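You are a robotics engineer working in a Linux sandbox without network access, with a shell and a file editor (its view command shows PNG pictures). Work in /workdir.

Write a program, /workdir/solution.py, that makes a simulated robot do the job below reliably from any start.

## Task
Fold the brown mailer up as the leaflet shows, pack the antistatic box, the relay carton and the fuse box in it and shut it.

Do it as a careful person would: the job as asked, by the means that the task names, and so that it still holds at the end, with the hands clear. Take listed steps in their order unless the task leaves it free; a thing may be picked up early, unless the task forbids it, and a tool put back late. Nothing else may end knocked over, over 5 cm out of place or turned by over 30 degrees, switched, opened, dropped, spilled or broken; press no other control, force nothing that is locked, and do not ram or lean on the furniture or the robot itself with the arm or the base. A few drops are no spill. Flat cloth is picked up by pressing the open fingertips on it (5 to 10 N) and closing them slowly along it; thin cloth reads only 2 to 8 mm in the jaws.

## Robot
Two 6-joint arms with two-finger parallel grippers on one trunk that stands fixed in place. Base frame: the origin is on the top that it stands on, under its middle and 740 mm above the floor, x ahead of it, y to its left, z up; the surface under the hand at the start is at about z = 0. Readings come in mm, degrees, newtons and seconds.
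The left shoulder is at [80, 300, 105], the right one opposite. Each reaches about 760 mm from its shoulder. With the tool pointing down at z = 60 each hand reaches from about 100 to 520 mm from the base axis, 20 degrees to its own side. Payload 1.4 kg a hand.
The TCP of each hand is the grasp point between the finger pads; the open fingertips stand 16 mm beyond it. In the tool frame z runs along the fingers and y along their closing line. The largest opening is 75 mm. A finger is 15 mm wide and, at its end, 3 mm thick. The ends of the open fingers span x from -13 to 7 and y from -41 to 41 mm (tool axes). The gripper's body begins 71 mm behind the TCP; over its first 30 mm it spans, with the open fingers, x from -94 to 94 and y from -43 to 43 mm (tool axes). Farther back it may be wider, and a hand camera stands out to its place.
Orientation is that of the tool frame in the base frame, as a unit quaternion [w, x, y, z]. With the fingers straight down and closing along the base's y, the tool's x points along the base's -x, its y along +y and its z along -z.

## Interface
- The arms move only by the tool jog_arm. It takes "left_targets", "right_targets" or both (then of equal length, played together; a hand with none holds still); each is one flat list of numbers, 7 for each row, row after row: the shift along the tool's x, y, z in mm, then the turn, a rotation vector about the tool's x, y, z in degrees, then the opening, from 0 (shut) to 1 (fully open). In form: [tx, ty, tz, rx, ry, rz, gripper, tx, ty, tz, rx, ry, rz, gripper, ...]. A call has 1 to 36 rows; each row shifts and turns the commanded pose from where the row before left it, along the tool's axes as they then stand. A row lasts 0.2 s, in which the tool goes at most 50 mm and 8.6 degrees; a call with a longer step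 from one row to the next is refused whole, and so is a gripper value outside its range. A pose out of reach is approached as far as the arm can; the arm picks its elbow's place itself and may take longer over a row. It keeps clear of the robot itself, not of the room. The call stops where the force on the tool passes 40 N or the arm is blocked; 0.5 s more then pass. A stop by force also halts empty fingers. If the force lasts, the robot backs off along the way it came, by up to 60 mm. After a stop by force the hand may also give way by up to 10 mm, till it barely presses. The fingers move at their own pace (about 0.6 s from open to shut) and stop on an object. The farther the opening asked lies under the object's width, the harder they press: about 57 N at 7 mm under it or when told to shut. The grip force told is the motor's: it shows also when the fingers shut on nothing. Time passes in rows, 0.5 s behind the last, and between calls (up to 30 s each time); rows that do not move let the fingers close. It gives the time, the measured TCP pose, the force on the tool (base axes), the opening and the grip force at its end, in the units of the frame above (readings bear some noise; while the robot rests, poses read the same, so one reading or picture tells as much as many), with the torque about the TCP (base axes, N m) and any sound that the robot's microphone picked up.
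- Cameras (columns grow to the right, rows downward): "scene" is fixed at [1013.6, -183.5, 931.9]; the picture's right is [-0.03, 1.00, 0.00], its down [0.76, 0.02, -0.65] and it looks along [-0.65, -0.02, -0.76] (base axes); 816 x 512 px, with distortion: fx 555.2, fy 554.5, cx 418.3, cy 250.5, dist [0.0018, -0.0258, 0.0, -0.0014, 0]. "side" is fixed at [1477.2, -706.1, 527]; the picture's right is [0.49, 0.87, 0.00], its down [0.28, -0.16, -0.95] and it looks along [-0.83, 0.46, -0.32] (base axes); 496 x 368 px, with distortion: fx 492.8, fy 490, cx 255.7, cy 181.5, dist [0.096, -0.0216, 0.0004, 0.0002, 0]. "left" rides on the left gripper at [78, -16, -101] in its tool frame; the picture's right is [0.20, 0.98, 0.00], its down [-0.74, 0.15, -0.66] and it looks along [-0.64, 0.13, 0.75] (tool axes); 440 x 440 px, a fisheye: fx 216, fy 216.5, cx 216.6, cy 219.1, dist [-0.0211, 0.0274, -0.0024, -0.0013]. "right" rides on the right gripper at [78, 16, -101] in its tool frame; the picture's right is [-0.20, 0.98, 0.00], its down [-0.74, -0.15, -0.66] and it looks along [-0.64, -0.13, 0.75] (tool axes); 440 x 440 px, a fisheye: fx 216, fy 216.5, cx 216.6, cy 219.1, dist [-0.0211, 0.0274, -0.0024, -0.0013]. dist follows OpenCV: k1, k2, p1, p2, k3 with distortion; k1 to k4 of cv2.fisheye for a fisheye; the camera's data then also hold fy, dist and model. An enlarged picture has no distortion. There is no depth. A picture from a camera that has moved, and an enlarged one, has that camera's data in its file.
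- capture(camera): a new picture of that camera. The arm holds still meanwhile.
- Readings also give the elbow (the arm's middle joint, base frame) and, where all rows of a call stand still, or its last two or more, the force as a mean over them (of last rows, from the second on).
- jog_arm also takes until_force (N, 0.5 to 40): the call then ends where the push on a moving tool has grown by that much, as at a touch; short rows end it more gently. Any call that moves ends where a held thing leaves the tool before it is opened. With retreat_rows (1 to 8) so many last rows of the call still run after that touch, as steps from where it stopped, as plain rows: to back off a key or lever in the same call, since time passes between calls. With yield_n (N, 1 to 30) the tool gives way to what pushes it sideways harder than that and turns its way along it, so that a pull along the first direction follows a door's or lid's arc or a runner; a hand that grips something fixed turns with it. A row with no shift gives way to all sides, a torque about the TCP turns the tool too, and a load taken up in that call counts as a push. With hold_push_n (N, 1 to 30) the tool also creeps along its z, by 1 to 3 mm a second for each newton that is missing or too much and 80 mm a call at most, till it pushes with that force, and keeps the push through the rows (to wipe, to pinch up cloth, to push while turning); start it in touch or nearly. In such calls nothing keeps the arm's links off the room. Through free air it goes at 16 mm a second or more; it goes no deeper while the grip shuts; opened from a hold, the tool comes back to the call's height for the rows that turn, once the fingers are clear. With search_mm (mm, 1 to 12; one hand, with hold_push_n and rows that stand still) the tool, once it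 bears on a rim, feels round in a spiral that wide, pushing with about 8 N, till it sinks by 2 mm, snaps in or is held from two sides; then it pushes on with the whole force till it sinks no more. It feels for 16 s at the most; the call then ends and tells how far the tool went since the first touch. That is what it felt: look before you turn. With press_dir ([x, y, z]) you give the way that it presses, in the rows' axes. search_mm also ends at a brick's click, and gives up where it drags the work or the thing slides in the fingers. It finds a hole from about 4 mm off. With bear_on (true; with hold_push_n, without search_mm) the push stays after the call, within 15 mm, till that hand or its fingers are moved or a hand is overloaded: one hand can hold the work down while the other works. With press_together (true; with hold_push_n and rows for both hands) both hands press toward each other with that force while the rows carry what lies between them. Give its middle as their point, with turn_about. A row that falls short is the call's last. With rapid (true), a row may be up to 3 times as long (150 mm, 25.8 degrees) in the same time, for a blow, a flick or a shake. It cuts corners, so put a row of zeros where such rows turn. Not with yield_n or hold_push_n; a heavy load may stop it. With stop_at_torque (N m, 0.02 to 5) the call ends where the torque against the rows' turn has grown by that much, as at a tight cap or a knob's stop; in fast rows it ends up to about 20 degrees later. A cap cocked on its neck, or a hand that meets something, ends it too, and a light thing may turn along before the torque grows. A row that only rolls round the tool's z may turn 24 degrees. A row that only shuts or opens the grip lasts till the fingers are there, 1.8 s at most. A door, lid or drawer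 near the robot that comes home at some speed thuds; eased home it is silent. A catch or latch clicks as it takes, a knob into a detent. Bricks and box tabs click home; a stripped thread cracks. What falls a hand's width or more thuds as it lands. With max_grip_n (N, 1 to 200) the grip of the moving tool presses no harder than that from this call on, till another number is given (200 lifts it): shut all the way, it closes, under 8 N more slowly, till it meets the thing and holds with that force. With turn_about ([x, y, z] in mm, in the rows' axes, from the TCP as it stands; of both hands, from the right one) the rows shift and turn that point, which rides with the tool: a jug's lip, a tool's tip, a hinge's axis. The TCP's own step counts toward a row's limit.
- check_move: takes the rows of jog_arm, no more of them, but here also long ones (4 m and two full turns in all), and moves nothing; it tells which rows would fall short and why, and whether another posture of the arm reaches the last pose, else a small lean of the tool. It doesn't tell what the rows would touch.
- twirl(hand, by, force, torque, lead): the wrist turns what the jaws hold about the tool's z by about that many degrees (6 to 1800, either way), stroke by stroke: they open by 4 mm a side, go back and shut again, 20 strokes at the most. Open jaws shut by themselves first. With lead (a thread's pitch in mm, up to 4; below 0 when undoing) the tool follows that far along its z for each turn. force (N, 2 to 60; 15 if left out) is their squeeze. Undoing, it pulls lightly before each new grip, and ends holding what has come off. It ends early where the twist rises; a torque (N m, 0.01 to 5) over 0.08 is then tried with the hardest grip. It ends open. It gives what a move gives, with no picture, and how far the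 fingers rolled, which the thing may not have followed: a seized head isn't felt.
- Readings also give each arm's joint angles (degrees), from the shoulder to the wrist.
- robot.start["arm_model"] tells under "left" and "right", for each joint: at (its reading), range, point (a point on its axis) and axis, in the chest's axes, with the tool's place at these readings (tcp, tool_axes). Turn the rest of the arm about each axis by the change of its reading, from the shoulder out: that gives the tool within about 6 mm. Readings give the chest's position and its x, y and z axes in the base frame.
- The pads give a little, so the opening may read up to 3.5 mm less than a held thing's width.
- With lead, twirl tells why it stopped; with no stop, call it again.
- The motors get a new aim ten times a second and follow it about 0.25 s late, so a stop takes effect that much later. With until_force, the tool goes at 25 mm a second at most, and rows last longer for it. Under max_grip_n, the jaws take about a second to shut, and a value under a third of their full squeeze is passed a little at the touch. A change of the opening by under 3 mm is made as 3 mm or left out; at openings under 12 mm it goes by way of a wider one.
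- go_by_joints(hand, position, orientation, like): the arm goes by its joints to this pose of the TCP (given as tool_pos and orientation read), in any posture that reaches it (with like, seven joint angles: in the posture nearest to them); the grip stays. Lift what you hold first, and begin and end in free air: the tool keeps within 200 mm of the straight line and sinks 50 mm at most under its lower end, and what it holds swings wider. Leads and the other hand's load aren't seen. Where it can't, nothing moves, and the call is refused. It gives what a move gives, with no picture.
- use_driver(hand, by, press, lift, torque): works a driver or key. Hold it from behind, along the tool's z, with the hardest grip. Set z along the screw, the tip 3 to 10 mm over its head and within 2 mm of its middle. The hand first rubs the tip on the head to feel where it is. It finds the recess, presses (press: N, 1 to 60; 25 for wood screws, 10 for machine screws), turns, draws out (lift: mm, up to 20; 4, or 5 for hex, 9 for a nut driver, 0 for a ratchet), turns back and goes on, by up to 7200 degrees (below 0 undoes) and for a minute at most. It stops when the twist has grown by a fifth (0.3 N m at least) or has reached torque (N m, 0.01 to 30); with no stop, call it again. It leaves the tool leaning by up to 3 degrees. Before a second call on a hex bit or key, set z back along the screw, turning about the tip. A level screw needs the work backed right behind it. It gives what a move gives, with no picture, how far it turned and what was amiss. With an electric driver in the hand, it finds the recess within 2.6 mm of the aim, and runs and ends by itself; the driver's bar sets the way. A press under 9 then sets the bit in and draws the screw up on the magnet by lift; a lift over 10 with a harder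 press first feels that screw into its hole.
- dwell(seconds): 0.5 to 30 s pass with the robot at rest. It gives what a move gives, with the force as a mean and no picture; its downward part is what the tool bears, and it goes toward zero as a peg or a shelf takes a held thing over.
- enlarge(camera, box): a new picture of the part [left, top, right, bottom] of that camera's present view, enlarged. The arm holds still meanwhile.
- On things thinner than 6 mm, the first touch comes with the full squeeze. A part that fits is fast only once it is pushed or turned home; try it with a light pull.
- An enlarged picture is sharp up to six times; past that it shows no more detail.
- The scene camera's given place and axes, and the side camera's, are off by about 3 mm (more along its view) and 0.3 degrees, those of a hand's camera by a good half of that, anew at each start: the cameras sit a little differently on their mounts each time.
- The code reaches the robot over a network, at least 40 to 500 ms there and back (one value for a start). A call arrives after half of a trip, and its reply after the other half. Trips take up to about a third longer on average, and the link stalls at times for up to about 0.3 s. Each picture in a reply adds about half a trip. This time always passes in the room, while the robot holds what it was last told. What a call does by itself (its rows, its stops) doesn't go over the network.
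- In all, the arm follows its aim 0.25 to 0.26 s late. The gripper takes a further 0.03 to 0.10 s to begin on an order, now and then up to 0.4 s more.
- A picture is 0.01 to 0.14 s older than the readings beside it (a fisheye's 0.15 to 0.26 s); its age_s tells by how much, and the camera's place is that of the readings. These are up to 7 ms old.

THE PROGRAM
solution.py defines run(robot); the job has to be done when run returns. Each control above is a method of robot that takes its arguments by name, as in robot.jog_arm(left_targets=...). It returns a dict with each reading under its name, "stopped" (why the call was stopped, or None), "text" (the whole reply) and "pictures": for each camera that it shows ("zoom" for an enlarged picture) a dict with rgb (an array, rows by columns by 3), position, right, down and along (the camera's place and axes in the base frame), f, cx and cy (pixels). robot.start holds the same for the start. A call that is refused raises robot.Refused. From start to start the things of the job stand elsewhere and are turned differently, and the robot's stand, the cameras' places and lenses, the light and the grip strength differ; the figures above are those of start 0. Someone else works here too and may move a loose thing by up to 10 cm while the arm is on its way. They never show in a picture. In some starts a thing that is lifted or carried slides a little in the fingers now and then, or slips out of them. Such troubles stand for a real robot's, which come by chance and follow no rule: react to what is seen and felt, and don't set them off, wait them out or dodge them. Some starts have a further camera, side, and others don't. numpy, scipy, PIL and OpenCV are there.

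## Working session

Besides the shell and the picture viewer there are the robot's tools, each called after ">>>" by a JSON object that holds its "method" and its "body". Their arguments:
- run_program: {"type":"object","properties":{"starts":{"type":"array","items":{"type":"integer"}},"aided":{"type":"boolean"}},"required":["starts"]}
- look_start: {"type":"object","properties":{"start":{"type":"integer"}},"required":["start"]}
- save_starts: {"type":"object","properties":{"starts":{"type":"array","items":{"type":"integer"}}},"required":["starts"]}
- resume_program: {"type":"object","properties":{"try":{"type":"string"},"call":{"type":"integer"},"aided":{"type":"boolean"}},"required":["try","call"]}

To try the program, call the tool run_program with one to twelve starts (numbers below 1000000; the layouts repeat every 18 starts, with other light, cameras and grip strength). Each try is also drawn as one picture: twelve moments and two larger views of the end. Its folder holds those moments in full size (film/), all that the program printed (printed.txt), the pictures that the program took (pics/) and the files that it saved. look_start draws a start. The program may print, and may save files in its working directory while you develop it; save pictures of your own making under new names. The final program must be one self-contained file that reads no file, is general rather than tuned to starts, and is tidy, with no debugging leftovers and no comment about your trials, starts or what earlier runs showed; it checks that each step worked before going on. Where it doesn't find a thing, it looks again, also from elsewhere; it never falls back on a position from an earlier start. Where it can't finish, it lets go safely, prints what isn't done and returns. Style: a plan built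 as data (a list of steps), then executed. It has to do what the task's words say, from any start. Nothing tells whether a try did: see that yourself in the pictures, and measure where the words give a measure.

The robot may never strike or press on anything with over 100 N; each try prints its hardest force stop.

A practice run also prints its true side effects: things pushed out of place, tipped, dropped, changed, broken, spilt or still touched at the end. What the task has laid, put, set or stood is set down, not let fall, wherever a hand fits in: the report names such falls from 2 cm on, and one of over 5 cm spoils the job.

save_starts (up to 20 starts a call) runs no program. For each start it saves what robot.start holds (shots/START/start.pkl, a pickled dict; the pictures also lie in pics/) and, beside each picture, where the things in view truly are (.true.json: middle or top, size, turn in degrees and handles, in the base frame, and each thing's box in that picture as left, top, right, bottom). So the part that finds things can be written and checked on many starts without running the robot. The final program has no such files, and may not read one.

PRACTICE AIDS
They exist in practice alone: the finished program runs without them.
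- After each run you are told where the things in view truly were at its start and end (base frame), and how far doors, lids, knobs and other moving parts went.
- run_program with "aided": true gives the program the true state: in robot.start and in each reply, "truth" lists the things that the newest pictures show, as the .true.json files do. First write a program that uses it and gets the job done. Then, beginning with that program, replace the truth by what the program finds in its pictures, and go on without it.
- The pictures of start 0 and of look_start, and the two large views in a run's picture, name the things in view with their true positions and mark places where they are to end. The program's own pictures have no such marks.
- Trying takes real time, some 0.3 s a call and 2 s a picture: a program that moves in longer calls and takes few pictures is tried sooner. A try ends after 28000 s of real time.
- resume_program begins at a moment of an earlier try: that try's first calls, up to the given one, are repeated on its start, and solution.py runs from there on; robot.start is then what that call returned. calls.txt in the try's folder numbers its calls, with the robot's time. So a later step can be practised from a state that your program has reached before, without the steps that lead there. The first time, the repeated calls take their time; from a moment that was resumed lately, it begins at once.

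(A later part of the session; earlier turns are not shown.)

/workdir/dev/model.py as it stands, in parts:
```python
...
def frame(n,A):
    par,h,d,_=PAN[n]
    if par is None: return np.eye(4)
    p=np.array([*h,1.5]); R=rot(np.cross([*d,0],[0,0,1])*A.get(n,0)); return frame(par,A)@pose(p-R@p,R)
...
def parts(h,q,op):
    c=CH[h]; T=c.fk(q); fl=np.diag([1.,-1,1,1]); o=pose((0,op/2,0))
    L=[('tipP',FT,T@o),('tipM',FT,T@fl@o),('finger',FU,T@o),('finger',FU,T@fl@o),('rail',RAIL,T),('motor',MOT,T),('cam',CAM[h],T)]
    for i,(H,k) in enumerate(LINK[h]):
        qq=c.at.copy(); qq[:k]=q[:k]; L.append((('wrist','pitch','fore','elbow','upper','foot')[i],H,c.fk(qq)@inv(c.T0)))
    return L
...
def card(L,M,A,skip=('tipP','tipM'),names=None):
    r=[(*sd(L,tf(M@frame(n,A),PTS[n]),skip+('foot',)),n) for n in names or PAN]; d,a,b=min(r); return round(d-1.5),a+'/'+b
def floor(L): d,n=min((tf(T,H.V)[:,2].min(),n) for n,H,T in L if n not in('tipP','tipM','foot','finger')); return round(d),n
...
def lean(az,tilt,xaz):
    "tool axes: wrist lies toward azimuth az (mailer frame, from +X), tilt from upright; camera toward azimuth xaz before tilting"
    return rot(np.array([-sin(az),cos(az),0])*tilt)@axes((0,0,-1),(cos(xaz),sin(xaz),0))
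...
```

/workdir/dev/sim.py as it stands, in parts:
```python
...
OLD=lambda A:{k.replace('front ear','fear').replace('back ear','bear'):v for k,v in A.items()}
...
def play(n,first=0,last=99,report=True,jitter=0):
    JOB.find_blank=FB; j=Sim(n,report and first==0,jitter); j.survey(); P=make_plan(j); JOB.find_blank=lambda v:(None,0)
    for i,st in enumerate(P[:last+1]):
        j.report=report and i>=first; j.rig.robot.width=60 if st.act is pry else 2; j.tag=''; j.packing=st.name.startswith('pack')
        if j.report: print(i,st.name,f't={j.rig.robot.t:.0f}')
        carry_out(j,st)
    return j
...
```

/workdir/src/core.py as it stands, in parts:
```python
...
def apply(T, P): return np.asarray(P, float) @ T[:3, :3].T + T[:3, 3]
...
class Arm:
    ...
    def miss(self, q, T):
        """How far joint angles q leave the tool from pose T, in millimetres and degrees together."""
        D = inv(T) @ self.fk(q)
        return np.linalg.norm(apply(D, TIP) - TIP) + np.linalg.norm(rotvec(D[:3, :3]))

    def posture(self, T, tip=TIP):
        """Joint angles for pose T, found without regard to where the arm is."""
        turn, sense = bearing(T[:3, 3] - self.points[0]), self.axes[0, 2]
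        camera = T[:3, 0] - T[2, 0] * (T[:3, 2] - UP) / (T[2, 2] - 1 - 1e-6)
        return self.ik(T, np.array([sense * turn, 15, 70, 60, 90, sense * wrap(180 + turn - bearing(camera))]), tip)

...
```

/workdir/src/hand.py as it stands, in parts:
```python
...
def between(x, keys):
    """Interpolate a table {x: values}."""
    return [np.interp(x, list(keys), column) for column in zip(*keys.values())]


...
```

```bash
cd /workdir; cat dev/tap.py dev/sim.py dev/t9.py dev/ed.py dev/o.sh
```

```text
"""harness: logs, truth comparison, dataset, resume"""
import sys,pickle,glob,os,traceback,time; sys.path[:0]=['/workdir/src']
from plan import *
np.set_printoptions(suppress=True,precision=1,linewidth=200)
NAMES={'back wall':'back','front wall':'front','lid':'lid','tuck flap':'tuck'}
for w,k in(('right','+'),('left','-')):
    for a,b in(('back ear','back ear'),('front ear','front ear'),('inner wall','inner'),('outer wall','outer'),('wall top','top'),('lid wing','wing')): NAMES[f'{w} {a}']=b+k
short=lambda n:''.join(w[0] for w in n.rstrip('+-').split()).upper().replace('T','T' if n=='tuck' else 't')+(n[-1] if n[-1] in'+-' else '')
f0=lambda v:','.join(f'{x:.0f}' for x in v)
class Tap:
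    def __init__(s,robot): s.robot,s.start,s.Refused,s.calls,s.A,s.P,s.t,s.fresh=robot,robot.start,robot.Refused,0,{},{},0,set(); s.see(robot.start)
    def __getstate__(s): return {k:v for k,v in s.__dict__.items() if k not in('robot','Refused')}
    def __setstate__(s,d): s.__dict__.update(d)
    def see(s,r):
        t=r.get('truth') or []; s.t=r.get('t',s.t)
        for x in t['things'] if isinstance(t,dict) else t:
            n=NAMES.get(x['name'][13:])
            if n and 'now' in x: s.A[n]=x['now']; s.fresh.add(n)
            elif 'centre' in x and 'yaw' in x: s.P[x['name']]=(*x['centre'],x['yaw'],x.get('tilt',0)); s.fresh.add(x['name'])
    def __getattr__(s,name):
        if name.startswith('_') or name=='robot': raise AttributeError(name)
        def call(**kw):
            s.calls+=1
            try: r=getattr(s.robot,name)(**kw)
            except s.Refused as e: print('  REFUSED',name,str(e)[:150]); raise
            s.see(r)
            if name=='jog_arm':
                extra=[l for l in r['text'].split('\n') if not l.startswith(('t:','left_','right_','chest','truth','stops so far','hardest press')) and 'joints allow' not in l]
                if extra: print(f'  NOTE c{s.calls}',' / '.join(extra)[:170])
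            return r
        return call
def pack_view(v):
    L=dict(v.lens); L['rgb']=cv2.imencode('.png',L['rgb'])[1]; return dict(camera=v.camera,lens=L,T=v.T,table=v.table,posture=getattr(v,'posture',None))
class Lab(Job):
    aid=True; D=np.eye(4); step=''; n=0; detail=''
    def truth(s):
        b=s.rig.robot.P.get('brown mailer'); return None if b is None else s.D@place(b[0],b[1],b[3])
    def off(s,T,U): D=inv(T)@U; return f'({D[0,3]:.1f},{D[1,3]:.1f},{heading(D):.1f})'
    def save(s,kind,views,**kw):
        tap=s.rig.robot; s.n+=1
        pickle.dump(dict(kind=kind,step=s.step,views=[pack_view(v) for v in views],M=s.M,angles=dict(s.angles),true=s.truth(),A=dict(tap.A),P=dict(tap.P),fresh=set(tap.fresh),D=s.D,table=s.table,
            q={h:(a.q,a.offset,a.opening) for h,a in s.rig.arm.items()},model=tap.start['arm_model'],**kw),open(f'look{s.n:02d}.pkl','wb'))
    def calibrate(s,stations):
        V=Job.calibrate(s,stations); E=s.eyes; s.D=np.eye(4); T=s.truth()
        print(' calib',len(E.sightings),'sightings',''.join(v.camera[:2]+' ' for v,*_ in E.sightings),'rms',np.sqrt((E.misfit**2).mean()).round(2),'L',E.errors['left'][6:],'R',E.errors['right'][6:],'M-true',T is not None and s.off(T,s.M))
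        s.save('calib',V)
        if T is not None: s.D=s.M@inv(T)
        return V
    def spot(s,item,views,z=0,near=None):
        r=Job.spot(s,item,views,z,near); b=s.rig.robot.P.get(item.name)
        if near is not None: s.save('spot',views,item=item.name,T=item.T,found=r)
        if r and b: U=s.D@place(b[0],b[1],b[3]); U=U@place(0,0,180*(abs(heading(inv(U)@item.T))>90)); print('  spot',item.name[:5],views[0].camera,len(views),f0(b),s.off(U,item.T))
        else: print('  spot',item.name[:5],r,item.T is not None and f0([*item.T[:2,3],heading(item.T)]))
        return r
    def measure(s,views,expected):
        tap=s.rig.robot; s.save('look',views,expected=expected); T=s.truth(); was=s.M
        if s.aid: s.M=T; s.angles.update(tap.A)
        else: Job.measure(s,views,expected)
        show=[c for c in PANELS if c in expected or abs(tap.A.get(c,0)-s.angles[c])>5]
        print(f' look{s.n} t={tap.t:.0f} M=({f0([*s.M[:2,3],heading(s.M)])}) moved{s.off(was,s.M)}',*([] if s.aid or T is None else ['err'+s.off(T,s.M)]),*[f'{short(c)}={s.angles[c]:.0f}'+(f'[{tap.A[c]:.0f}]' if c in tap.A and not s.aid else '') for c in show],
              *([f'tilt {tap.P["brown mailer"][4]}'] if T is not None and tap.P['brown mailer'][4] else []))
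        tap.fresh.clear()
    def note(s,tag,*hands):
        tap=s.rig.robot; o=f'   . {tag} c{tap.calls}'
        for h in hands:
            a=h.arm; p=h.tip(); o+=f' {h.name[0]}({f0(p)}) e({f0(p-apply(h.local(a.fk(a.goal)),TIP))}) o{a.opening:.1f} g{a.squeeze:.0f}'
            if a.opening>20: o+=' F'+'/'.join(','.join(f'{x:.1f}' for x in h.tip(finger(k,a.opening-3))) for k in(1,-1))
        if s.detail and tag.startswith(s.detail): tap.enlarge(camera=h.name,box=[140,160,300,260])
        T=s.truth(); o+=' '+' '.join(f'{short(c)}={v:.0f}' for c,v in tap.A.items() if abs(v-s.angles[c])>3)
        print(o,s.off(s.M,T) if T is not None else '')
def find_state(pattern,t):
    """the saved state, among runs matching the pattern, whose last call ended at time t"""
    for d in sorted(glob.glob(f'/workdir/runs/{pattern}_start*'),reverse=True):
        if not os.path.exists(d+'/calls.txt') or not os.path.exists(d+'/out.txt'): continue
        T={l.split()[0]:l.split()[1] for l in open(d+'/calls.txt') if len(l.split())>2}
        for l in open(d+'/out.txt'):
            if l.startswith(('#','END')):
                c=l.split()[-2][1:]
                if c in T and abs(float(T[c])-t)<0.06:
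                    f=f"{d}/step{int(l.split()[0][1:]):02d}.pkl" if l[0]=='#' else sorted(glob.glob(d+'/step*.pkl'))[-1]
                    print('resumed',f[14:]); return pickle.load(open(f,'rb'))
def go(robot,aid=True,last=99,resume=None,first=0,after=None):
    sys.stdout=open('out.txt','w',buffering=1)
    try:
        if resume:
            j=find_state(resume,robot.start['t']); tap=j.rig.robot; tap.robot,tap.Refused=robot,robot.Refused; first=j.next
            for it in j.items: it.__class__=Item
        else:
            j=Lab(Tap(robot)); tap=j.rig.robot; j.step='survey'; j.aid=aid
            carry_out(j,Step('survey',j.survey,done=lambda:j.near is not None,look=False))
        j.aid=aid
        for i,st in list(enumerate(make_plan(j)))[first:last+1]:
            j.next=i; j.step=st.name; pickle.dump(j,open(f'step{i:02d}.pkl','wb')); print(f'#{i} {st.name} c{tap.calls} t={tap.t:.0f}')
            carry_out(j,st)
        j.next=last+1; pickle.dump(j,open(f'step{last+1:02d}.pkl','wb')); print(f'END c{tap.calls} t={tap.t:.0f}')
        if after: after(j)
    except Failed as e: print('FAILED',e)
    except Exception: print(traceback.format_exc()[-900:])
"""offline: perfect arms and perfect sight; reports clearances with the detailed hull model"""
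import sys,time,copy; sys.path[:0]=['/workdir/src']; sys.path.append('/workdir/dev')
from plan import *; import gt, model
np.set_printoptions(suppress=True,precision=1,linewidth=200)
OLD=lambda A:{k.replace('front ear','fear').replace('back ear','bear'):v for k,v in A.items()}
LOW=[]
class Fake:
    class Refused(Exception): pass
    def __init__(s,n): s.start=gt.start(n); s.t=0; s.width=2
    def jog_arm(s,**kw):
        r=dict(stopped=None,text='')
        for h in HANDS:
            if h+'_targets' in kw:
                R=np.reshape(kw[h+'_targets'],(-1,7)); n=len(R)
                if np.linalg.norm(R[:,:3],axis=1).max()>50 or np.linalg.norm(R[:,3:6],axis=1).max()>8.6: print('  ROW TOO LONG',np.linalg.norm(R[:,:3],axis=1).max(),np.linalg.norm(R[:,3:6],axis=1).max())
            a=s.job.rig.arm[h]; q=a.goal-a.offset; T=a.fk(q); x,y,z,w=Rotation.from_matrix(T[:3,:3]).as_quat()
            r.update({h+'_tool_pos':list(T[:3,3]),h+'_orientation':[w,x,y,z],h+'_joint angles':list(np.insert(q,2,0)),h+'_opening':max(a.grip,s.width),h+'_finger_force':14})
        s.t+=0.2*n+0.6; return r
class Sim(Job):
    def __init__(s,n,report=True,jitter=0):
        f=Fake(n); f.job=s; Job.__init__(s,f); s.n=n; s.packing=False; s.report=report; s.trace={h:[] for h in HANDS}; s.count=0; s.tag=''; s.jit=jitter
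        for h in HANDS:
            def row(q,bend,a=s.rig.arm[h],h=h): s.trace[h].append((q,a.grip)); return Arm.row(a,q,bend)
            s.rig.arm[h].row=row
        s.rig.move=s.move; s.eyes.capture=lambda c:s.v; s.eyes.enlarge=lambda *a:None; s.eyes.calibrate=lambda v,M:s.M
        s.v=s.eyes.view('scene',f.start['pictures']['scene']); s.T=gt.truth(n)
    def spot(s,item,views,z=0,near=None):
        if item.T is None: x,y,z,a=s.T[item.name]; item.T=place(x+s.jit*np.random.randn(),y+s.jit*np.random.randn(),a)
        return True
    def pick(s,item,*a): s.rig.robot.width=item.size[1]; Job.pick(s,item,*a)
    def put(s,*a): Job.put(s,*a); s.rig.robot.width=2
    def measure(s,views,expected): s.angles.update(expected)
    def look(s,expected=None): s.angles.update(expected or {}); Job.look(s,expected)
    def note(s,tag,*a):
        s.tag=tag; w=tag.split(); k=a[0].side if a else ''
        if w[0]=='tuck': s.angles['tuck']=min(57,int(w[1]))
        if w[0]=='wing': s.angles['wing'+k]=min(90,int(w[1])+30)
        if w[0]=='front' and w[1]!='ear': s.angles['front']=min(90,int(w[1])+5)
        if w[1:2]==['ear']: s.angles[w[0]+' ear'+k]=min(77,int(w[2])+10)
        if w[0]=='back' and w[1]!='ear': s.angles.update(back=int(w[1]),lid=int(w[2]))
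        if w[0]=='lid' and len(w)>1: s.angles['lid']=int(w[1])
        if w[0]=='raised': s.angles['outer'+k]=50
        if w[0]=='again': s.angles.update({'outer'+k:90,'top'+k:80,'inner'+k:100})
    def move(s,**kw):
        for h in HANDS: s.trace[h].clear()
        Rig.move(s.rig,**kw); s.count+=1
        if not s.report or s.M is None: return
        A=s.rig.arm; n=max(map(len,s.trace.values())); I=sorted({*range(0,n,2),n-1}); P={h:{i:model.parts(h,*(s.trace[h][i] if s.trace[h] else (A[h].goal,A[h].grip))) for i in I} for h in HANDS}
        for h in HANDS:
            if h not in kw: continue
            LOW.extend((s.stage,*p,s.count) for i in I for nm,H,T in P[h][i] if nm not in('foot','upper') for p in model.tf(T,H.P) if p[2]<27 and s.stage>=0 and not s.packing)
            free=any(not w.straight for w in kw[h]); o=[]; other=P['left' if h=='right' else 'right']; shape=OLD(s.angles)
            for name,fn,lim in(('card',lambda i:model.card(P[h][i],s.M,shape,skip=('tipP','tipM')),8 if free else 0),('floor',lambda i:model.floor(P[h][i]),10),('own',lambda i:model.own(P[h][i]),25),('other',lambda i:model.gap(P[h][i],other[i]+model.MAST),22)):
                v,i=min((fn(i),i) for i in I)
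                if v[0]<lim: o.append(f'{name}{v}@{i+1}/{n}')
            w=kw[h][-1]
            if w.T is not None:
                F=A[h].fk(A[h].goal); e=np.linalg.norm(rotvec((inv(w.T)@F)[:3,:3])); d=np.linalg.norm(apply(F,w.tip)-apply(w.T,w.tip))
                if e>5 or d>1.5: o.append(f'off {e:.0f}deg {d:.0f}mm q={A[h].goal.round()}')
            if o: print(f'  [{s.count} {s.tag}]',h[0],'FREE' if free else '',' '.join(o).replace("'",''))
import job as JOB
FB=JOB.find_blank
def play(n,first=0,last=99,report=True,jitter=0):
    JOB.find_blank=FB; j=Sim(n,report and first==0,jitter); j.survey(); P=make_plan(j); JOB.find_blank=lambda v:(None,0)
    for i,st in enumerate(P[:last+1]):
        j.report=report and i>=first; j.rig.robot.width=60 if st.act is pry else 2; j.tag=''; j.packing=st.name.startswith('pack')
        if j.report: print(i,st.name,f't={j.rig.robot.t:.0f}')
        carry_out(j,st)
    return j
if __name__=='__main__': play(*map(int,sys.argv[1:]))
from sim import *
j=play(1,99,8,report=False); h=j.far; j.stage=2
def clr(way,A,only):
    q=h.arm.ik(way.T,h.arm.posture(way.T)); P=model.parts(h.name,q,0); return P,q
import model
def test(keys,A):
    out=[]
    for ang,rad,gap in((-38,66,16),(-38,55,8),(-28,50,6),(-10,46,5),(5,46,5),(35,46,5),(70,46,5),(110,46,5),(145,46,5)):
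        toward,tilt,camera,height=between(ang,keys); F=frame('back ear+',{'back':A['back'],'back ear+':ang})
        w=h.to(apply(F,(105+rad,66.6+height,-gap)),lean(toward,tilt,camera)); q=h.arm.posture(w.T); P=model.parts(h.name,q,0)
        S=OLD({**j.angles,**A,'back ear-':-90 if ang>0 else 90})
        pan={k:v for k,v in model.panels(S).items() if k in('wing-','lid')}
        old=model.panels; model.panels=lambda a:pan; c=model.card(P,j.M,S,skip=()); model.panels=old
        out.append(f'{ang}:{c[0]}/{model.floor(P)[0]}/{h.arm.miss(q,w.T):.0f}')
    print(A,' '.join(out))
K0={-40: (-5, 58, 32, 31), 0: (-5, 58, 45, 32), 45: (-5, 56, 65, 32), 135: (-8, 56, 65, 32)}
for K in (K0,{-40: (-5, 62, 55, 28), 0: (-5, 62, 60, 28), 45: (-5, 58, 65, 30), 135: (-8, 56, 65, 32)},{-40: (-5, 60, 75, 28), 0: (-5, 60, 75, 28), 45: (-5, 58, 75, 30), 135: (-8, 56, 65, 32)},{-40: (0, 64, 90, 26), 0: (0, 64, 90, 26), 45: (-5, 58, 75, 30), 135: (-8, 56, 65, 32)}):
    print(K)
    for A in(dict(back=83,lid=-14),dict(back=78,lid=-21),dict(back=92,lid=-14)): test(K,A)
def sub(p,*pairs):
    p='/workdir/src/'+p+'.py'; s=open(p).read()
    for a,b in pairs:
        assert s.count(a)==1,(p,s.count(a),a)
        s=s.replace(a,b)
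    open(p,'w').write(s)
def block(p,first,after,text):
    p='/workdir/src/'+p+'.py'; s=open(p).read(); a=s.index(first); b=s.index(after,a+1) if after else len(s)
    open(p,'w').write(s[:a]+text+s[b:])
# usage: o.sh [run] [start] [v]
cd /workdir; R=${1:-$(ls runs | tail -1 | cut -d_ -f1)}; for d in runs/${R}_start${2:-*}; do echo "== $d"; if [ -n "$3" ]; then cut -c1-200 $d/out.txt; else grep -v '^   \.\|^  spot\|^ calib\|NOTE c[0-9]* hardest' $d/out.txt | awk '/^#/{n=0} /NOTE|stopped/{n++; if(n>5) next} {print}' | cut -c1-130; fi; done
```

```bash
cd /workdir/dev; cat model.py | head -130
```

```text
import numpy as np, cv2, pickle
from kin import *
from flat import arc
np.set_printoptions(suppress=True,precision=1,linewidth=200)
AM=pickle.load(open('/workdir/shots/0/start.pkl','rb'))['arm_model']; CH={h:Chain(AM[h]) for h in('left','right')}
def mir(p): p=np.array(p,float); return np.vstack([p,p[::-1]*[-1,1]])
def miry(p): p=np.array(p,float); return np.vstack([p,p[::-1]*[1,-1]])
PAN={'base':(None,None,None,mir([(108.3,-66.6),(108.3,66.6)])),
 'front':('base',(0,-66.6),(0,-1),mir([*arc((0,-134),11,90,0,3),(105,-134),(105,-66.6)])),
 'back':('base',(0,66.6),(0,1),mir([(105,66.6),(105,134.6)])),
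 'lid':('back',(0,134.6),(0,1),mir([(97,134.6),(97,263.5)])),
 'tuck':('lid',(0,263.5),(0,1),mir([(92.8,263.5),*arc((70.8,303.5),22,0,90,4)]))}
for s,k in((1,'+'),(-1,'-')):
    m=np.array([s,1])
    PAN['outer'+k]=('base',(108.3*s,0),(s,0),miry([(108.3,68),(176.3,68)])*m)
    PAN['top'+k]=('outer'+k,(176.3*s,0),(s,0),miry([(176.3,63.6),(183,63.6)])*m)
    PAN['inner'+k]=('top'+k,(183*s,0),(s,0),miry([(183,63.6),(248,60)])*m)
    PAN['fear'+k]=('front',(105*s,0),(s,0),np.array([(105,-69.5),(105,-132.5),(142,-130),(166,-117),(166,-70)])*m)
    PAN['bear'+k]=('back',(105*s,0),(s,0),np.array([(105,69.5),(105,132.5),(142,130),(166,117),(166,70)])*m)
    PAN['wing'+k]=('lid',(97*s,0),(s,0),np.array([(97,135),(112,140),(124,148),(140,165),(155.4,190),(155.4,236),(97,257)])*m)
def frame(n,A):
    par,h,d,_=PAN[n]
    if par is None: return np.eye(4)
    p=np.array([*h,1.5]); R=rot(np.cross([*d,0],[0,0,1])*A.get(n,0)); return frame(par,A)@pose(p-R@p,R)
def tf(T,P): return np.asarray(P,float)@T[:3,:3].T+T[:3,3]
def _pts(poly,step=7):
    lo,hi=poly.min(0),poly.max(0); X,Y=np.meshgrid(np.arange(lo[0],hi[0],step),np.arange(lo[1],hi[1],step)); P=np.c_[X.ravel(),Y.ravel()]
    P=[p for p in P if cv2.pointPolygonTest(poly.astype(np.float32),tuple(map(float,p)),False)>=0]
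    for a,b in zip(poly,np.roll(poly,-1,0)): P+=list(np.linspace(a,b,int(np.linalg.norm(b-a)/3)+2))
    P=np.array(P); return np.c_[P,np.full(len(P),1.5)]
PTS={n:_pts(PAN[n][3]) for n in PAN}
from scipy.spatial import ConvexHull
class Hull:
    def __init__(s,V):
        s.V=np.array(V,float); h=ConvexHull(s.V); s.E=np.unique(np.round(h.equations,5),axis=0); s.F=h.simplices
        ed={tuple(sorted((f[i],f[(i+1)%3]))) for f in s.F for i in range(3)}
        s.P=np.vstack([np.linspace(s.V[a],s.V[b],int(np.linalg.norm(s.V[a]-s.V[b])/14)+2) for a,b in ed])
    def d(s,P): return (P@s.E[:,:3].T+s.E[:,3]).max(1)
def boxv(lo,hi): return [(x,y,z) for x in(lo[0],hi[0]) for y in(lo[1],hi[1]) for z in(lo[2],hi[2])]
def cyl(a,b,r):
    a,b=np.array(a,float),np.array(b,float); z=(b-a)/np.linalg.norm(b-a); x=np.cross(z,[.3,.5,.8]); x/=np.linalg.norm(x); y=np.cross(z,x)
    return [c+r*(np.cos(t)*x+np.sin(t)*y) for c in(a,b) for t in np.arange(8)*np.pi/4]
FT=Hull([(x,y,z) for xs,z,t in(((-4,7),16,3),((-27,7),-10,7)) for x in xs for y in(0,t)])
FU=Hull([(x,y,z) for xs,z,t in(((-27,7),-10,7),((-45,7),-30,14),((-68,7),-47,21),((-93,7),-56,24),((-93,7),-66,28)) for x in xs for y in(0,t)])
RAIL=Hull(boxv((-95,-43,-90),(7,43,-66))); MOT=Hull(cyl((-44,0,-90),(-44,0,-145),31))
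CAM={h:Hull(boxv((72,s*18-15,-124),(100,s*18+15,-94))+boxv((-20,-12,-140),(-15,12,-125))) for h,s in(('left',-1),('right',1))}
def _link(h):
    c=CH[h]; p=c.pt; a=c.ax
    return [(Hull(cyl(p[4]-a[4]*75,p[4]+a[4]*50,33)),4),(Hull(cyl(p[3]-a[3]*42,p[3]+a[3]*42,33)),3),(Hull(cyl(p[2]+[60,0,50],p[3],30)),3),(Hull(cyl(p[2]-a[2]*45,p[2]+a[2]*45,38)),2),(Hull(cyl(p[1],p[2],32)),2),(Hull(cyl(p[0]*[1,1,0],p[0]*[1,1,0]+[0,0,140],52)),0)]
LINK={h:_link(h) for h in CH}
def parts(h,q,op):
    c=CH[h]; T=c.fk(q); fl=np.diag([1.,-1,1,1]); o=pose((0,op/2,0))
    L=[('tipP',FT,T@o),('tipM',FT,T@fl@o),('finger',FU,T@o),('finger',FU,T@fl@o),('rail',RAIL,T),('motor',MOT,T),('cam',CAM[h],T)]
    for i,(H,k) in enumerate(LINK[h]):
        qq=c.at.copy(); qq[:k]=q[:k]; L.append((('wrist','pitch','fore','elbow','upper','foot')[i],H,c.fk(qq)@inv(c.T0)))
    return L
MAST=[('mast',Hull(cyl((0,0,0),(0,0,60),50)),np.eye(4)),('pole',Hull(cyl((0,0,0),(0,0,700),20)),np.eye(4))]
def sd(L,P,skip=()):
    best=(1e9,'')
    for n,H,T in L:
        if n in skip: continue
        d=H.d(tf(np.linalg.inv(T),P)).min()
        if d<best[0]: best=(d,n)
    return best
def cloud(L,skip=()): return np.vstack([tf(T,H.P) for n,H,T in L if n not in skip])
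def gap(L1,L2):
    a=sd(L1,cloud(L2)); b=sd(L2,cloud(L1)); return round(min(a[0],b[0])),a[1]+'/'+b[1]
def card(L,M,A,skip=('tipP','tipM'),names=None):
    r=[(*sd(L,tf(M@frame(n,A),PTS[n]),skip+('foot',)),n) for n in names or PAN]; d,a,b=min(r); return round(d-1.5),a+'/'+b
def floor(L): d,n=min((tf(T,H.V)[:,2].min(),n) for n,H,T in L if n not in('tipP','tipM','foot','finger')); return round(d),n
def solve(h,T,q=None):
    c=CH[h]; best=None
    d=T[:2,3]-c.pt[0][:2]; az=-np.degrees(np.arctan2(d[1],d[0]))
    for q0 in([] if q is None else [q])+[np.r_[az,c.at[1:4],90,0],np.r_[az,c.at[1:3],30,90,0]]:
        s,e=c.ik(T,q0); s=(s-c.at+180)%360-180+c.at; m=c.margin(s).min()-e
        if best is None or m>best[1]: best=(s,m)
        if m>0: break
    return best
def draw(Ls,M,A,views=((90,20),(0,20),(0,89)),c=None,s=1.0,size=(420,380),text=''):
    c=M[:3,3]+[-40,0,70] if c is None else np.array(c); ims=[]
    for az,el in views:
        R=rot([0,0,az])@rot([0,-el,0]); u,v,w=R[:,1],-R[:,2],R[:,0]; F=[]
        for n in PAN:
            P=tf(M@frame(n,A),np.c_[PAN[n][3],np.full(len(PAN[n][3]),1.5)]); F.append((P,(110,160,210),True))
        for k,L in enumerate(Ls):
            for n,H,T in L:
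                V=tf(T,H.V)
                for f in H.F: F.append((V[f],((150,110,90),(90,140,90),(150,150,150))[min(k,2)],False))
        W,Hh=size; im=np.full((Hh,W,3),255,np.uint8); zb=np.full((Hh,W),-1e9); X,Y=np.meshgrid(np.arange(W),np.arange(Hh))
        for P,col,edge in F:
            Q=np.c_[(P-c)@u*s+W/2,(P-c)@v*s+Hh/2,(P-c)@w*s]; N=np.cross(Q-Q[0],np.roll(Q,-1,0)-Q[0]).sum(0)
            if abs(N[2])<1e-3: continue
            x0,y0=np.clip(Q[:,:2].min(0).astype(int),0,(W,Hh)); x1,y1=np.clip(Q[:,:2].max(0).astype(int)+2,0,(W,Hh))
            if x1<=x0 or y1<=y0: continue
            m=np.zeros((y1-y0,x1-x0),np.uint8); pp=np.round(Q[:,:2]-[x0,y0]).astype(np.int32); cv2.fillPoly(m,[pp],1)
            if edge: cv2.polylines(m,[pp],True,2)
            sl=np.s_[y0:y1,x0:x1]; z=np.clip(Q[0,2]-(N[0]*(X[sl]-Q[0,0])+N[1]*(Y[sl]-Q[0,1]))/N[2],Q[:,2].min(),Q[:,2].max()); ok=(m>0)&(z>zb[sl]); zb[sl][ok]=z[ok]
            sh=0.55+0.45*abs(N@[.3,-.5,.8])/np.linalg.norm(N); im[sl][ok]=np.array(col)*sh; im[sl][ok&(m==2)]=(20,40,60)
        ims.append(im)
    o=np.hstack(ims); cv2.putText(o,text,(4,14),0,0.5,(0,0,200),1); return o
def axes(z,x):
    z=np.array(z,float); z/=np.linalg.norm(z); x=np.array(x,float); x=x-(x@z)*z; x/=np.linalg.norm(x); return np.c_[x,np.cross(z,x),z]
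def place(x,y,yaw): return pose((x,y,0),rot([0,0,yaw]))
sin=lambda a:np.sin(np.radians(a)); cos=lambda a:np.cos(np.radians(a))
TIP=np.array([1.5,0,16.])
def lean(az,tilt,xaz):
    "tool axes: wrist lies toward azimuth az (mailer frame, from +X), tilt from upright; camera toward azimuth xaz before tilting"
    return rot(np.array([-sin(az),cos(az),0])*tilt)@axes((0,0,-1),(cos(xaz),sin(xaz),0))
def at(p,R,tip=TIP): return pose(np.asarray(p,float)-R@tip,R)
def score(h,M,T,As,op=0,other=None,q=None,skip=('tipP','tipM')):
    q,m=solve(h,M@T,q)
    if m<0: return (m,999,999,999),q,None
    L=parts(h,q,op); c=min(card(L,M,A,skip) for A in As); o=gap(L,(other or [])+MAST)
    return (round(m),c,floor(L),o),q,L
def worst(s): return min(x if np.isscalar(x) else x[0] for x in s)
def pry_pose(e,n,xdir,side,th,B=-68,op=60):
    e=np.array([*e,0.]); n=np.array([*n,0.]); Z=np.array([0,0,1.]); t=np.cross(Z,n); t*=np.sign(t@np.array([*xdir,0]))
    R=axes(-Z*cos(side)-t*sin(side),t); sg=np.sign(R[:,1]@n)
    return at(e+n*B+Z*3,rot(np.cross(n,Z)*th)@R,np.array([1.5,-sg*(op/2+1.5),16]))
def show(r,k=5):
    for x in sorted(r,key=lambda x:-x[0])[:k]: print('  ',*x)
def sc(h,M,T,As,op=0,other=None,names=None,skip=('tipP','tipM'),q=None):
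    q,m=solve(h,M@T,q)
    if m<0: return (round(m),999,999,999),None
    L=parts(h,q,op); return (round(m),min(card(L,M,A,skip,names) for A in As),floor(L),gap(L,(other or [])+MAST)),L
def ear_tip(s,f,e,wall=85,rho=44,z=34):
    n=('f' if f<0 else 'b')+'ear'+('+' if s>0 else '-'); return tf(frame(n,{'front':wall,'back':wall,n:e}),[s*(105+rho),f*(66.6+z),-3]),n
def own(L): return gap([x for x in L if x[0] in('finger','rail','motor','cam','wrist','pitch')],[x for x in L if x[0] in('upper','foot')])
```

```bash
cd /workdir/dev; cat > t9.py <<'E'
from sim import *
j=play(1,99,8,report=False); j.stage=2
import model
def test(h,keys,A):
    out=[]; k=h.side
    for ang,rad,gap in((-38,66,16),(-38,55,8),(-28,50,6),(-10,46,5),(5,46,5),(35,46,5),(70,46,5),(110,46,5),(145,46,5)):
        toward,tilt,camera,height=between(ang,keys); F=frame('back ear+',{'back':A['back'],'back ear+':ang})
        w=h.to(apply(F,(105+rad,66.6+height,-gap)),lean(toward,tilt,camera)); q=h.arm.posture(w.T); P=model.parts(h.name,q,0)
        S=OLD({**j.angles,**A,'wing+':6,'wing-':6})
        c=model.card(P,j.M,S,skip=(),names=['wing'+k,'lid'])
        out.append(f'{ang}:{c[0]}{c[1][0]}/{model.floor(P)[0]}/{h.arm.miss(q,w.T):.0f}')
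    print(h.name[0],*A.values(),' '.join(out))
K0={-40: (-5, 58, 32, 31), 0: (-5, 58, 45, 32), 45: (-5, 56, 65, 32), 135: (-8, 56, 65, 32)}
for K in (K0,{-40: (-5, 62, 55, 28), 0: (-5, 62, 60, 28), 45: (-5, 58, 65, 30), 135: (-8, 56, 65, 32)},{-40: (-5, 60, 75, 28), 0: (-5, 60, 75, 28), 45: (-5, 58, 75, 30), 135: (-8, 56, 65, 32)},{-40: (0, 64, 90, 26), 0: (0, 64, 90, 26), 45: (-5, 58, 75, 30), 135: (-8, 56, 65, 32)},{-40: (10, 64, 90, 26), 0: (5, 64, 90, 26), 45: (-5, 60, 75, 28), 135: (-8, 58, 65, 30)}):
    print(K)
    for h in (j.far,j.near):
      for A in(dict(back=83,lid=-14),dict(back=78,lid=-21),dict(back=92,lid=-14)): test(h,K,A)
E
python t9.py
```

```text
{-40: (-5, 58, 32, 31), 0: (-5, 58, 45, 32), 45: (-5, 56, 65, 32), 135: (-8, 56, 65, 32)}
r 83 -14 -38:-1f/19/0 -38:3f/21/0 -28:12r/26/0 -10:23r/34/0 5:29r/42/0 35:33r/46/0 70:30r/49/0 110:28c/49/0 145:12c/47/0
r 78 -21 -38:6f/14/0 -38:9f/17/0 -28:19r/23/0 -10:28r/32/0 5:34r/42/0 35:36r/48/0 70:40r/52/0 110:25c/53/0 145:10c/50/0
r 92 -14 -38:2f/28/0 -38:-4f/28/0 -28:6f/31/0 -10:18r/37/0 5:24r/43/0 35:30r/43/0 70:25r/43/0 110:27r/42/0 145:14c/43/0
l 83 -14 -38:-1f/19/0 -38:3f/21/0 -28:12r/26/0 -10:23r/34/0 5:29r/43/0 35:33r/47/0 70:30r/49/0 110:28c/49/0 145:12c/48/0
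l 78 -21 -38:5f/14/0 -38:9f/17/0 -28:19r/23/0 -10:28r/33/0 5:33r/42/0 35:35r/48/0 70:40r/52/0 110:25c/53/0 145:10c/50/0
l 92 -14 -38:2f/28/0 -38:-4f/28/0 -28:6f/31/0 -10:18r/37/0 5:24r/43/0 35:30r/44/0 70:25r/43/0 110:26r/42/0 145:13c/43/0
{-40: (-5, 62, 55, 28), 0: (-5, 62, 60, 28), 45: (-5, 58, 65, 30), 135: (-8, 56, 65, 32)}
r 83 -14 -38:19r/26/0 -38:20r/27/0 -28:25r/28/0 -10:31r/30/0 5:36r/32/0 35:36r/40/0 70:29r/45/0 110:28c/48/0 145:12c/47/0
r 78 -21 -38:23r/21/0 -38:23r/23/0 -28:28r/25/0 -10:35r/28/0 5:39r/31/0 35:38r/41/0 70:40r/48/0 110:26c/51/0 145:10c/50/0
r 92 -14 -38:16r/34/0 -38:16r/34/0 -28:22r/33/0 -10:29r/32/0 5:32r/32/0 35:34r/36/0 70:26r/39/0 110:26r/41/0 145:14c/43/0
l 83 -14 -38:19r/26/0 -38:20r/27/0 -28:25r/28/0 -10:31r/30/0 5:36r/32/0 35:36r/40/0 70:29r/45/0 110:28c/48/0 145:12c/48/0
l 78 -21 -38:23r/21/0 -38:23r/23/0 -28:28r/25/0 -10:35r/28/0 5:39r/31/0 35:38r/41/0 70:40r/48/0 110:26c/51/0 145:10c/50/0
l 92 -14 -38:16r/35/0 -38:16r/34/0 -28:22r/33/0 -10:29r/32/0 5:32r/32/0 35:34r/37/0 70:26r/39/0 110:27r/41/0 145:13c/43/0
{-40: (-5, 60, 75, 28), 0: (-5, 60, 75, 28), 45: (-5, 58, 75, 30), 135: (-8, 56, 65, 32)}
r 83 -14 -38:26r/26/0 -38:26r/28/0 -28:29r/29/0 -10:33r/31/0 5:36r/33/0 35:34r/39/0 70:36r/44/0 110:26c/47/0 145:12c/47/0
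r 78 -21 -38:28r/21/0 -38:27r/24/0 -28:30r/26/0 -10:34r/29/0 5:36r/32/0 35:34r/41/0 70:41f/47/0 110:25c/51/0 145:10c/50/0
r 92 -14 -38:22r/35/0 -38:22r/34/0 -28:26r/34/0 -10:30r/33/0 5:34r/34/0 35:33r/36/0 70:25r/38/0 110:29r/41/0 145:14c/43/0
l 83 -14 -38:26r/26/0 -38:26r/28/0 -28:29r/29/0 -10:33r/31/0 5:36r/33/0 35:34r/39/0 70:36r/45/0 110:26c/48/0 145:12c/48/0
l 78 -21 -38:28r/21/0 -38:27r/24/0 -28:30r/26/0 -10:34r/29/0 5:36r/32/0 35:35r/41/0 70:41f/48/0 110:25c/51/0 145:10c/50/0
l 92 -14 -38:22r/35/0 -38:22r/34/0 -28:26r/34/0 -10:30r/34/0 5:34r/34/0 35:33r/36/0 70:25r/38/0 110:29r/41/0 145:13c/43/0
{-40: (0, 64, 90, 26), 0: (0, 64, 90, 26), 45: (-5, 58, 75, 30), 135: (-8, 56, 65, 32)}
r 83 -14 -38:38r/18/0 -38:35r/19/0 -28:36r/21/0 -10:38r/23/0 5:38r/26/0 35:33r/37/0 70:36r/44/0 110:26c/47/0 145:12c/47/0
r 78 -21 -38:39r/13/0 -38:35r/15/0 -28:36r/18/0 -10:36r/21/0 5:37r/25/0 35:36r/39/0 70:41f/47/0 110:25c/51/0 145:10c/50/0
r 92 -14 -38:36r/26/0 -38:33r/26/0 -28:35r/26/0 -10:38r/25/0 5:39r/26/0 35:34r/34/0 70:25r/38/0 110:29r/41/0 145:14c/43/0
l 83 -14 -38:38r/18/0 -38:35r/20/0 -28:36r/21/0 -10:37r/23/0 5:38r/26/0 35:33r/38/0 70:36r/45/0 110:26c/48/0 145:12c/48/0
l 78 -21 -38:38r/13/0 -38:35r/16/0 -28:36r/18/0 -10:36r/21/0 5:37r/25/0 35:36r/39/0 70:41f/48/0 110:25c/51/0 145:10c/50/0
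l 92 -14 -38:36r/27/0 -38:33r/26/0 -28:35r/26/0 -10:38r/25/0 5:39r/26/0 35:34r/34/0 70:25r/38/0 110:29r/41/0 145:13c/43/0
{-40: (10, 64, 90, 26), 0: (5, 64, 90, 26), 45: (-5, 60, 75, 28), 135: (-8, 58, 65, 30)}
r 83 -14 -38:38r/17/0 -38:34r/19/0 -28:36r/20/0 -10:37r/22/0 5:39r/25/0 35:35r/33/0 70:36r/39/0 110:29c/42/0 145:15c/42/0
r 78 -21 -38:38r/12/0 -38:34r/15/0 -28:35r/17/0 -10:37r/21/0 5:37r/24/0 35:36r/35/0 70:44f/42/0 110:27c/46/0 145:13c/44/0
r 92 -14 -38:37r/26/0 -38:32r/26/0 -28:35r/25/0 -10:38r/25/0 5:39r/25/0 35:35r/30/0 70:27r/33/0 110:29r/35/0 145:17c/37/0
l 83 -14 -38:37r/18/0 -38:34r/19/0 -28:36r/21/0 -10:37r/23/0 5:39r/25/0 35:35r/33/0 70:36r/39/0 110:29c/42/0 145:15c/42/0
l 78 -21 -38:37r/13/0 -38:34r/15/0 -28:35r/18/0 -10:37r/21/0 5:37r/24/0 35:36r/35/0 70:43f/42/0 110:27c/46/0 145:12c/45/0
l 92 -14 -38:36r/26/0 -38:33r/26/0 -28:35r/26/0 -10:37r/25/0 5:39r/26/0 35:35r/30/0 70:27r/33/0 110:29r/36/0 145:17c/38/0
```

```bash
cd /workdir; grep -A42 '^#9' runs/060_start3/out.txt | cut -c1-150
```

```text
#9 fold a back ear in c226 t=461
   . back ear 5 c232 r(154,72,36) e(2,-1,4) o0.0 g39 B=110 BE-=-7 (0.0,0.0,-0.0)
   . back ear 50 c233 r(146,53,40) e(6,13,3) o0.0 g39 B=118 BE-=4 (0.0,0.0,-0.0)
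   . back ear 110 c234 r(106,36,50) e(10,10,11) o0.0 g39 B=125 BE-=1 (3.0,-1.9,1.0)
   . back ear 145 c235 r(86,39,50) e(15,-0,13) o0.0 g39 B=124 BE-=1 (23.0,-0.6,1.0)
 look15 t=498 M=(360,58,91) moved(23.0,-0.6,1.0) BE-=-10
   . back ear 5 c250 r(154,57,33) e(3,-12,-0) o0.0 g35 B=85 BE-=24 (0.0,0.0,-0.0)
   . back ear 50 c251 r(138,32,35) e(-2,-3,3) o0.0 g35 BE-=48 (0.0,0.0,-0.0)
   . back ear 110 c252 r(92,21,37) e(-3,1,5) o0.0 g35 BE-=102 (0.0,0.0,-0.0)
   . back ear 145 c253 r(69,38,34) e(-2,4,2) o0.0 g35 B=82 BE-=141 (0.0,0.0,-0.0)
 look16 t=532 M=(360,58,91) moved(0.0,0.0,-0.0) BE-=72
#10 fold a front ear in c263 t=532
   . front ear 5 c268 r(149,-62,37) e(-2,7,-1) o0.0 g39 FE-=17 (0.0,0.0,-0.0)
   . front ear 50 c269 r(137,-34,39) e(-3,2,1) o0.0 g38 FE-=50 (0.0,0.0,-0.0)
   . front ear 110 c270 r(91,-23,41) e(-4,-1,4) o0.0 g38 FE-=104 (0.0,0.0,-0.0)
   . front ear 145 c271 r(69,-39,43) e(-2,-4,6) o0.0 g39 F=82 FE-=133 (0.0,0.0,-0.0)
 look17 t=566 M=(360,58,91) moved(0.0,0.0,-0.0) FE-=68
#11 pry up a side panel c281 t=566
   . pry down c283 r(225,-35,-0) e(1,0,-1) o74.5 g0 F262.0,-34.7,-1.1/187.5,-34.5,0.7  (0.0,0.0,-0.0)
   . pry shut c284 r(227,-34,-0) e(4,1,-1) o59.3 g10 F256.9,-34.3,-1.3/197.6,-34.3,0.6  (-9.0,-1.0,-0.0)
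   . pry 10 c285 r(225,-35,9) e(-1,-1,0) o59.3 g10 F254.8,-35.0,13.2/196.2,-34.8,3.8 I-=10 (-8.0,-1.0,-0.0)
   . pry 40 c286 r(217,-36,26) e(-5,-2,5) o59.3 g10 F241.9,-35.7,41.7/192.2,-35.4,9.4 I-=32 (-8.0,-1.0,-0.0)
 look18 t=593 M=(360,51,91) moved(-7.0,0.0,-0.0) I-=8
#12 roll a side wall over and lock it c293 t=593
   . in c298 r(229,-7,17) e(11,-1,-4) o0.0 g39 t-=5 I-=20 (0.0,0.0,-0.0)
   . raised c299 r(84,-8,113) e(-2,-2,7) o0.0 g39 BE-=88 O-=82 FE-=88 t-=17 I-=27 (0.0,0.0,-0.0)
   . again c305 r(100,-6,73) e(-1,-0,3) o31.9 g0 F107.7,-6.1,59.0/93.2,-6.2,87.5 BE-=90 O-=90 FE-=90 t-=11 I-=17 (0.0,0.0,-0.0)
   . over 86 c306 r(98,-6,72) e(-4,0,2) o31.9 g0 F105.7,-6.0,57.9/91.0,-5.9,86.2 BE-=90 O-=90 FE-=90 t-=14 I-=20 (0.0,0.0,-0.0)
   . over 80 c307 r(95,-6,68) e(-4,0,1) o31.9 g0 F105.3,-5.8,56.4/83.9,-5.4,80.1 BE-=93 O-=91 FE-=93 t-=34 I-=29 (0.0,0.0,-0.0)
   . over 71 c308 r(91,-7,58) e(-6,-1,-3) o32.3 g1 F104.0,-6.7,48.9/77.9,-6.3,67.8 BE-=94 O-=91 FE-=94 t-=67 I-=31 (0.0,0.0,-0.0)
   . over 60 c309 r(90,-7,53) e(-8,-1,1) o32.3 g1 F104.3,-6.8,45.4/75.9,-6.6,60.9 BE-=94 O-=91 FE-=94 t-=72 I-=43 (1.0,0.0,-0.0)
   . over 45 c310 r(88,-7,43) e(-7,-1,3) o31.9 g2 F103.2,-6.8,39.2/72.5,-6.8,47.7 BE-=94 O-=91 FE-=94 t-=76 I-=62 (1.0,0.0,-0.0)
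   . over 32 c311 r(87,-7,36) e(-10,-1,6) o31.9 g2 F103.2,-7.2,34.0/71.6,-7.1,38.0 BE-=93 O-=91 FE-=93 t-=76 I-=70 (1.0,0.0,-0.0)
   . in c312 r(90,-9,19) e(-10,-3,-0) o31.9 g1 F105.5,-8.6,20.4/73.7,-8.6,18.3 BE-=92 O-=90 FE-=92 t-=84 I-=75 (1.0,0.0,-0.0)
   . shut c314 r(101,-10,19) e(-5,-4,-7) o8.4 g45 BE-=90 O-=90 FE-=90 t-=62 I-=117 (2.0,-1.0,-0.0)
   . down c316 r(102,-9,14) e(-4,-3,2) o8.7 g24 BE-=90 O-=90 FE-=90 t-=75 I-=105 (2.0,-1.0,-0.0)
 look19 t=655 M=(362,53,91) moved(2.0,-2.0,-0.0) O-=90 t-=73 I-=106 FE-=90 BE-=90
#13 fold a back ear in c325 t=655
   . back ear 5 c331 l(164,71,31) e(12,-1,-2) o0.0 g31 BE+=8 B=91 (0.0,0.0,-0.0)
   . back ear 50 c332 l(139,35,36) e(-0,-4,-0) o0.0 g32 BE+=52 B=91 (0.0,0.0,-0.0)
   . back ear 110 c333 l(94,25,38) e(-2,1,0) o0.0 g32 BE+=102 B=91 (0.0,0.0,-0.0)
   . back ear 145 c334 l(69,40,37) e(-2,2,1) o0.0 g31 BE+=141 B=91 (0.0,0.0,-0.0)
 look20 t=692 M=(362,53,91) moved(0.0,0.0,-0.0) BE+=73
```

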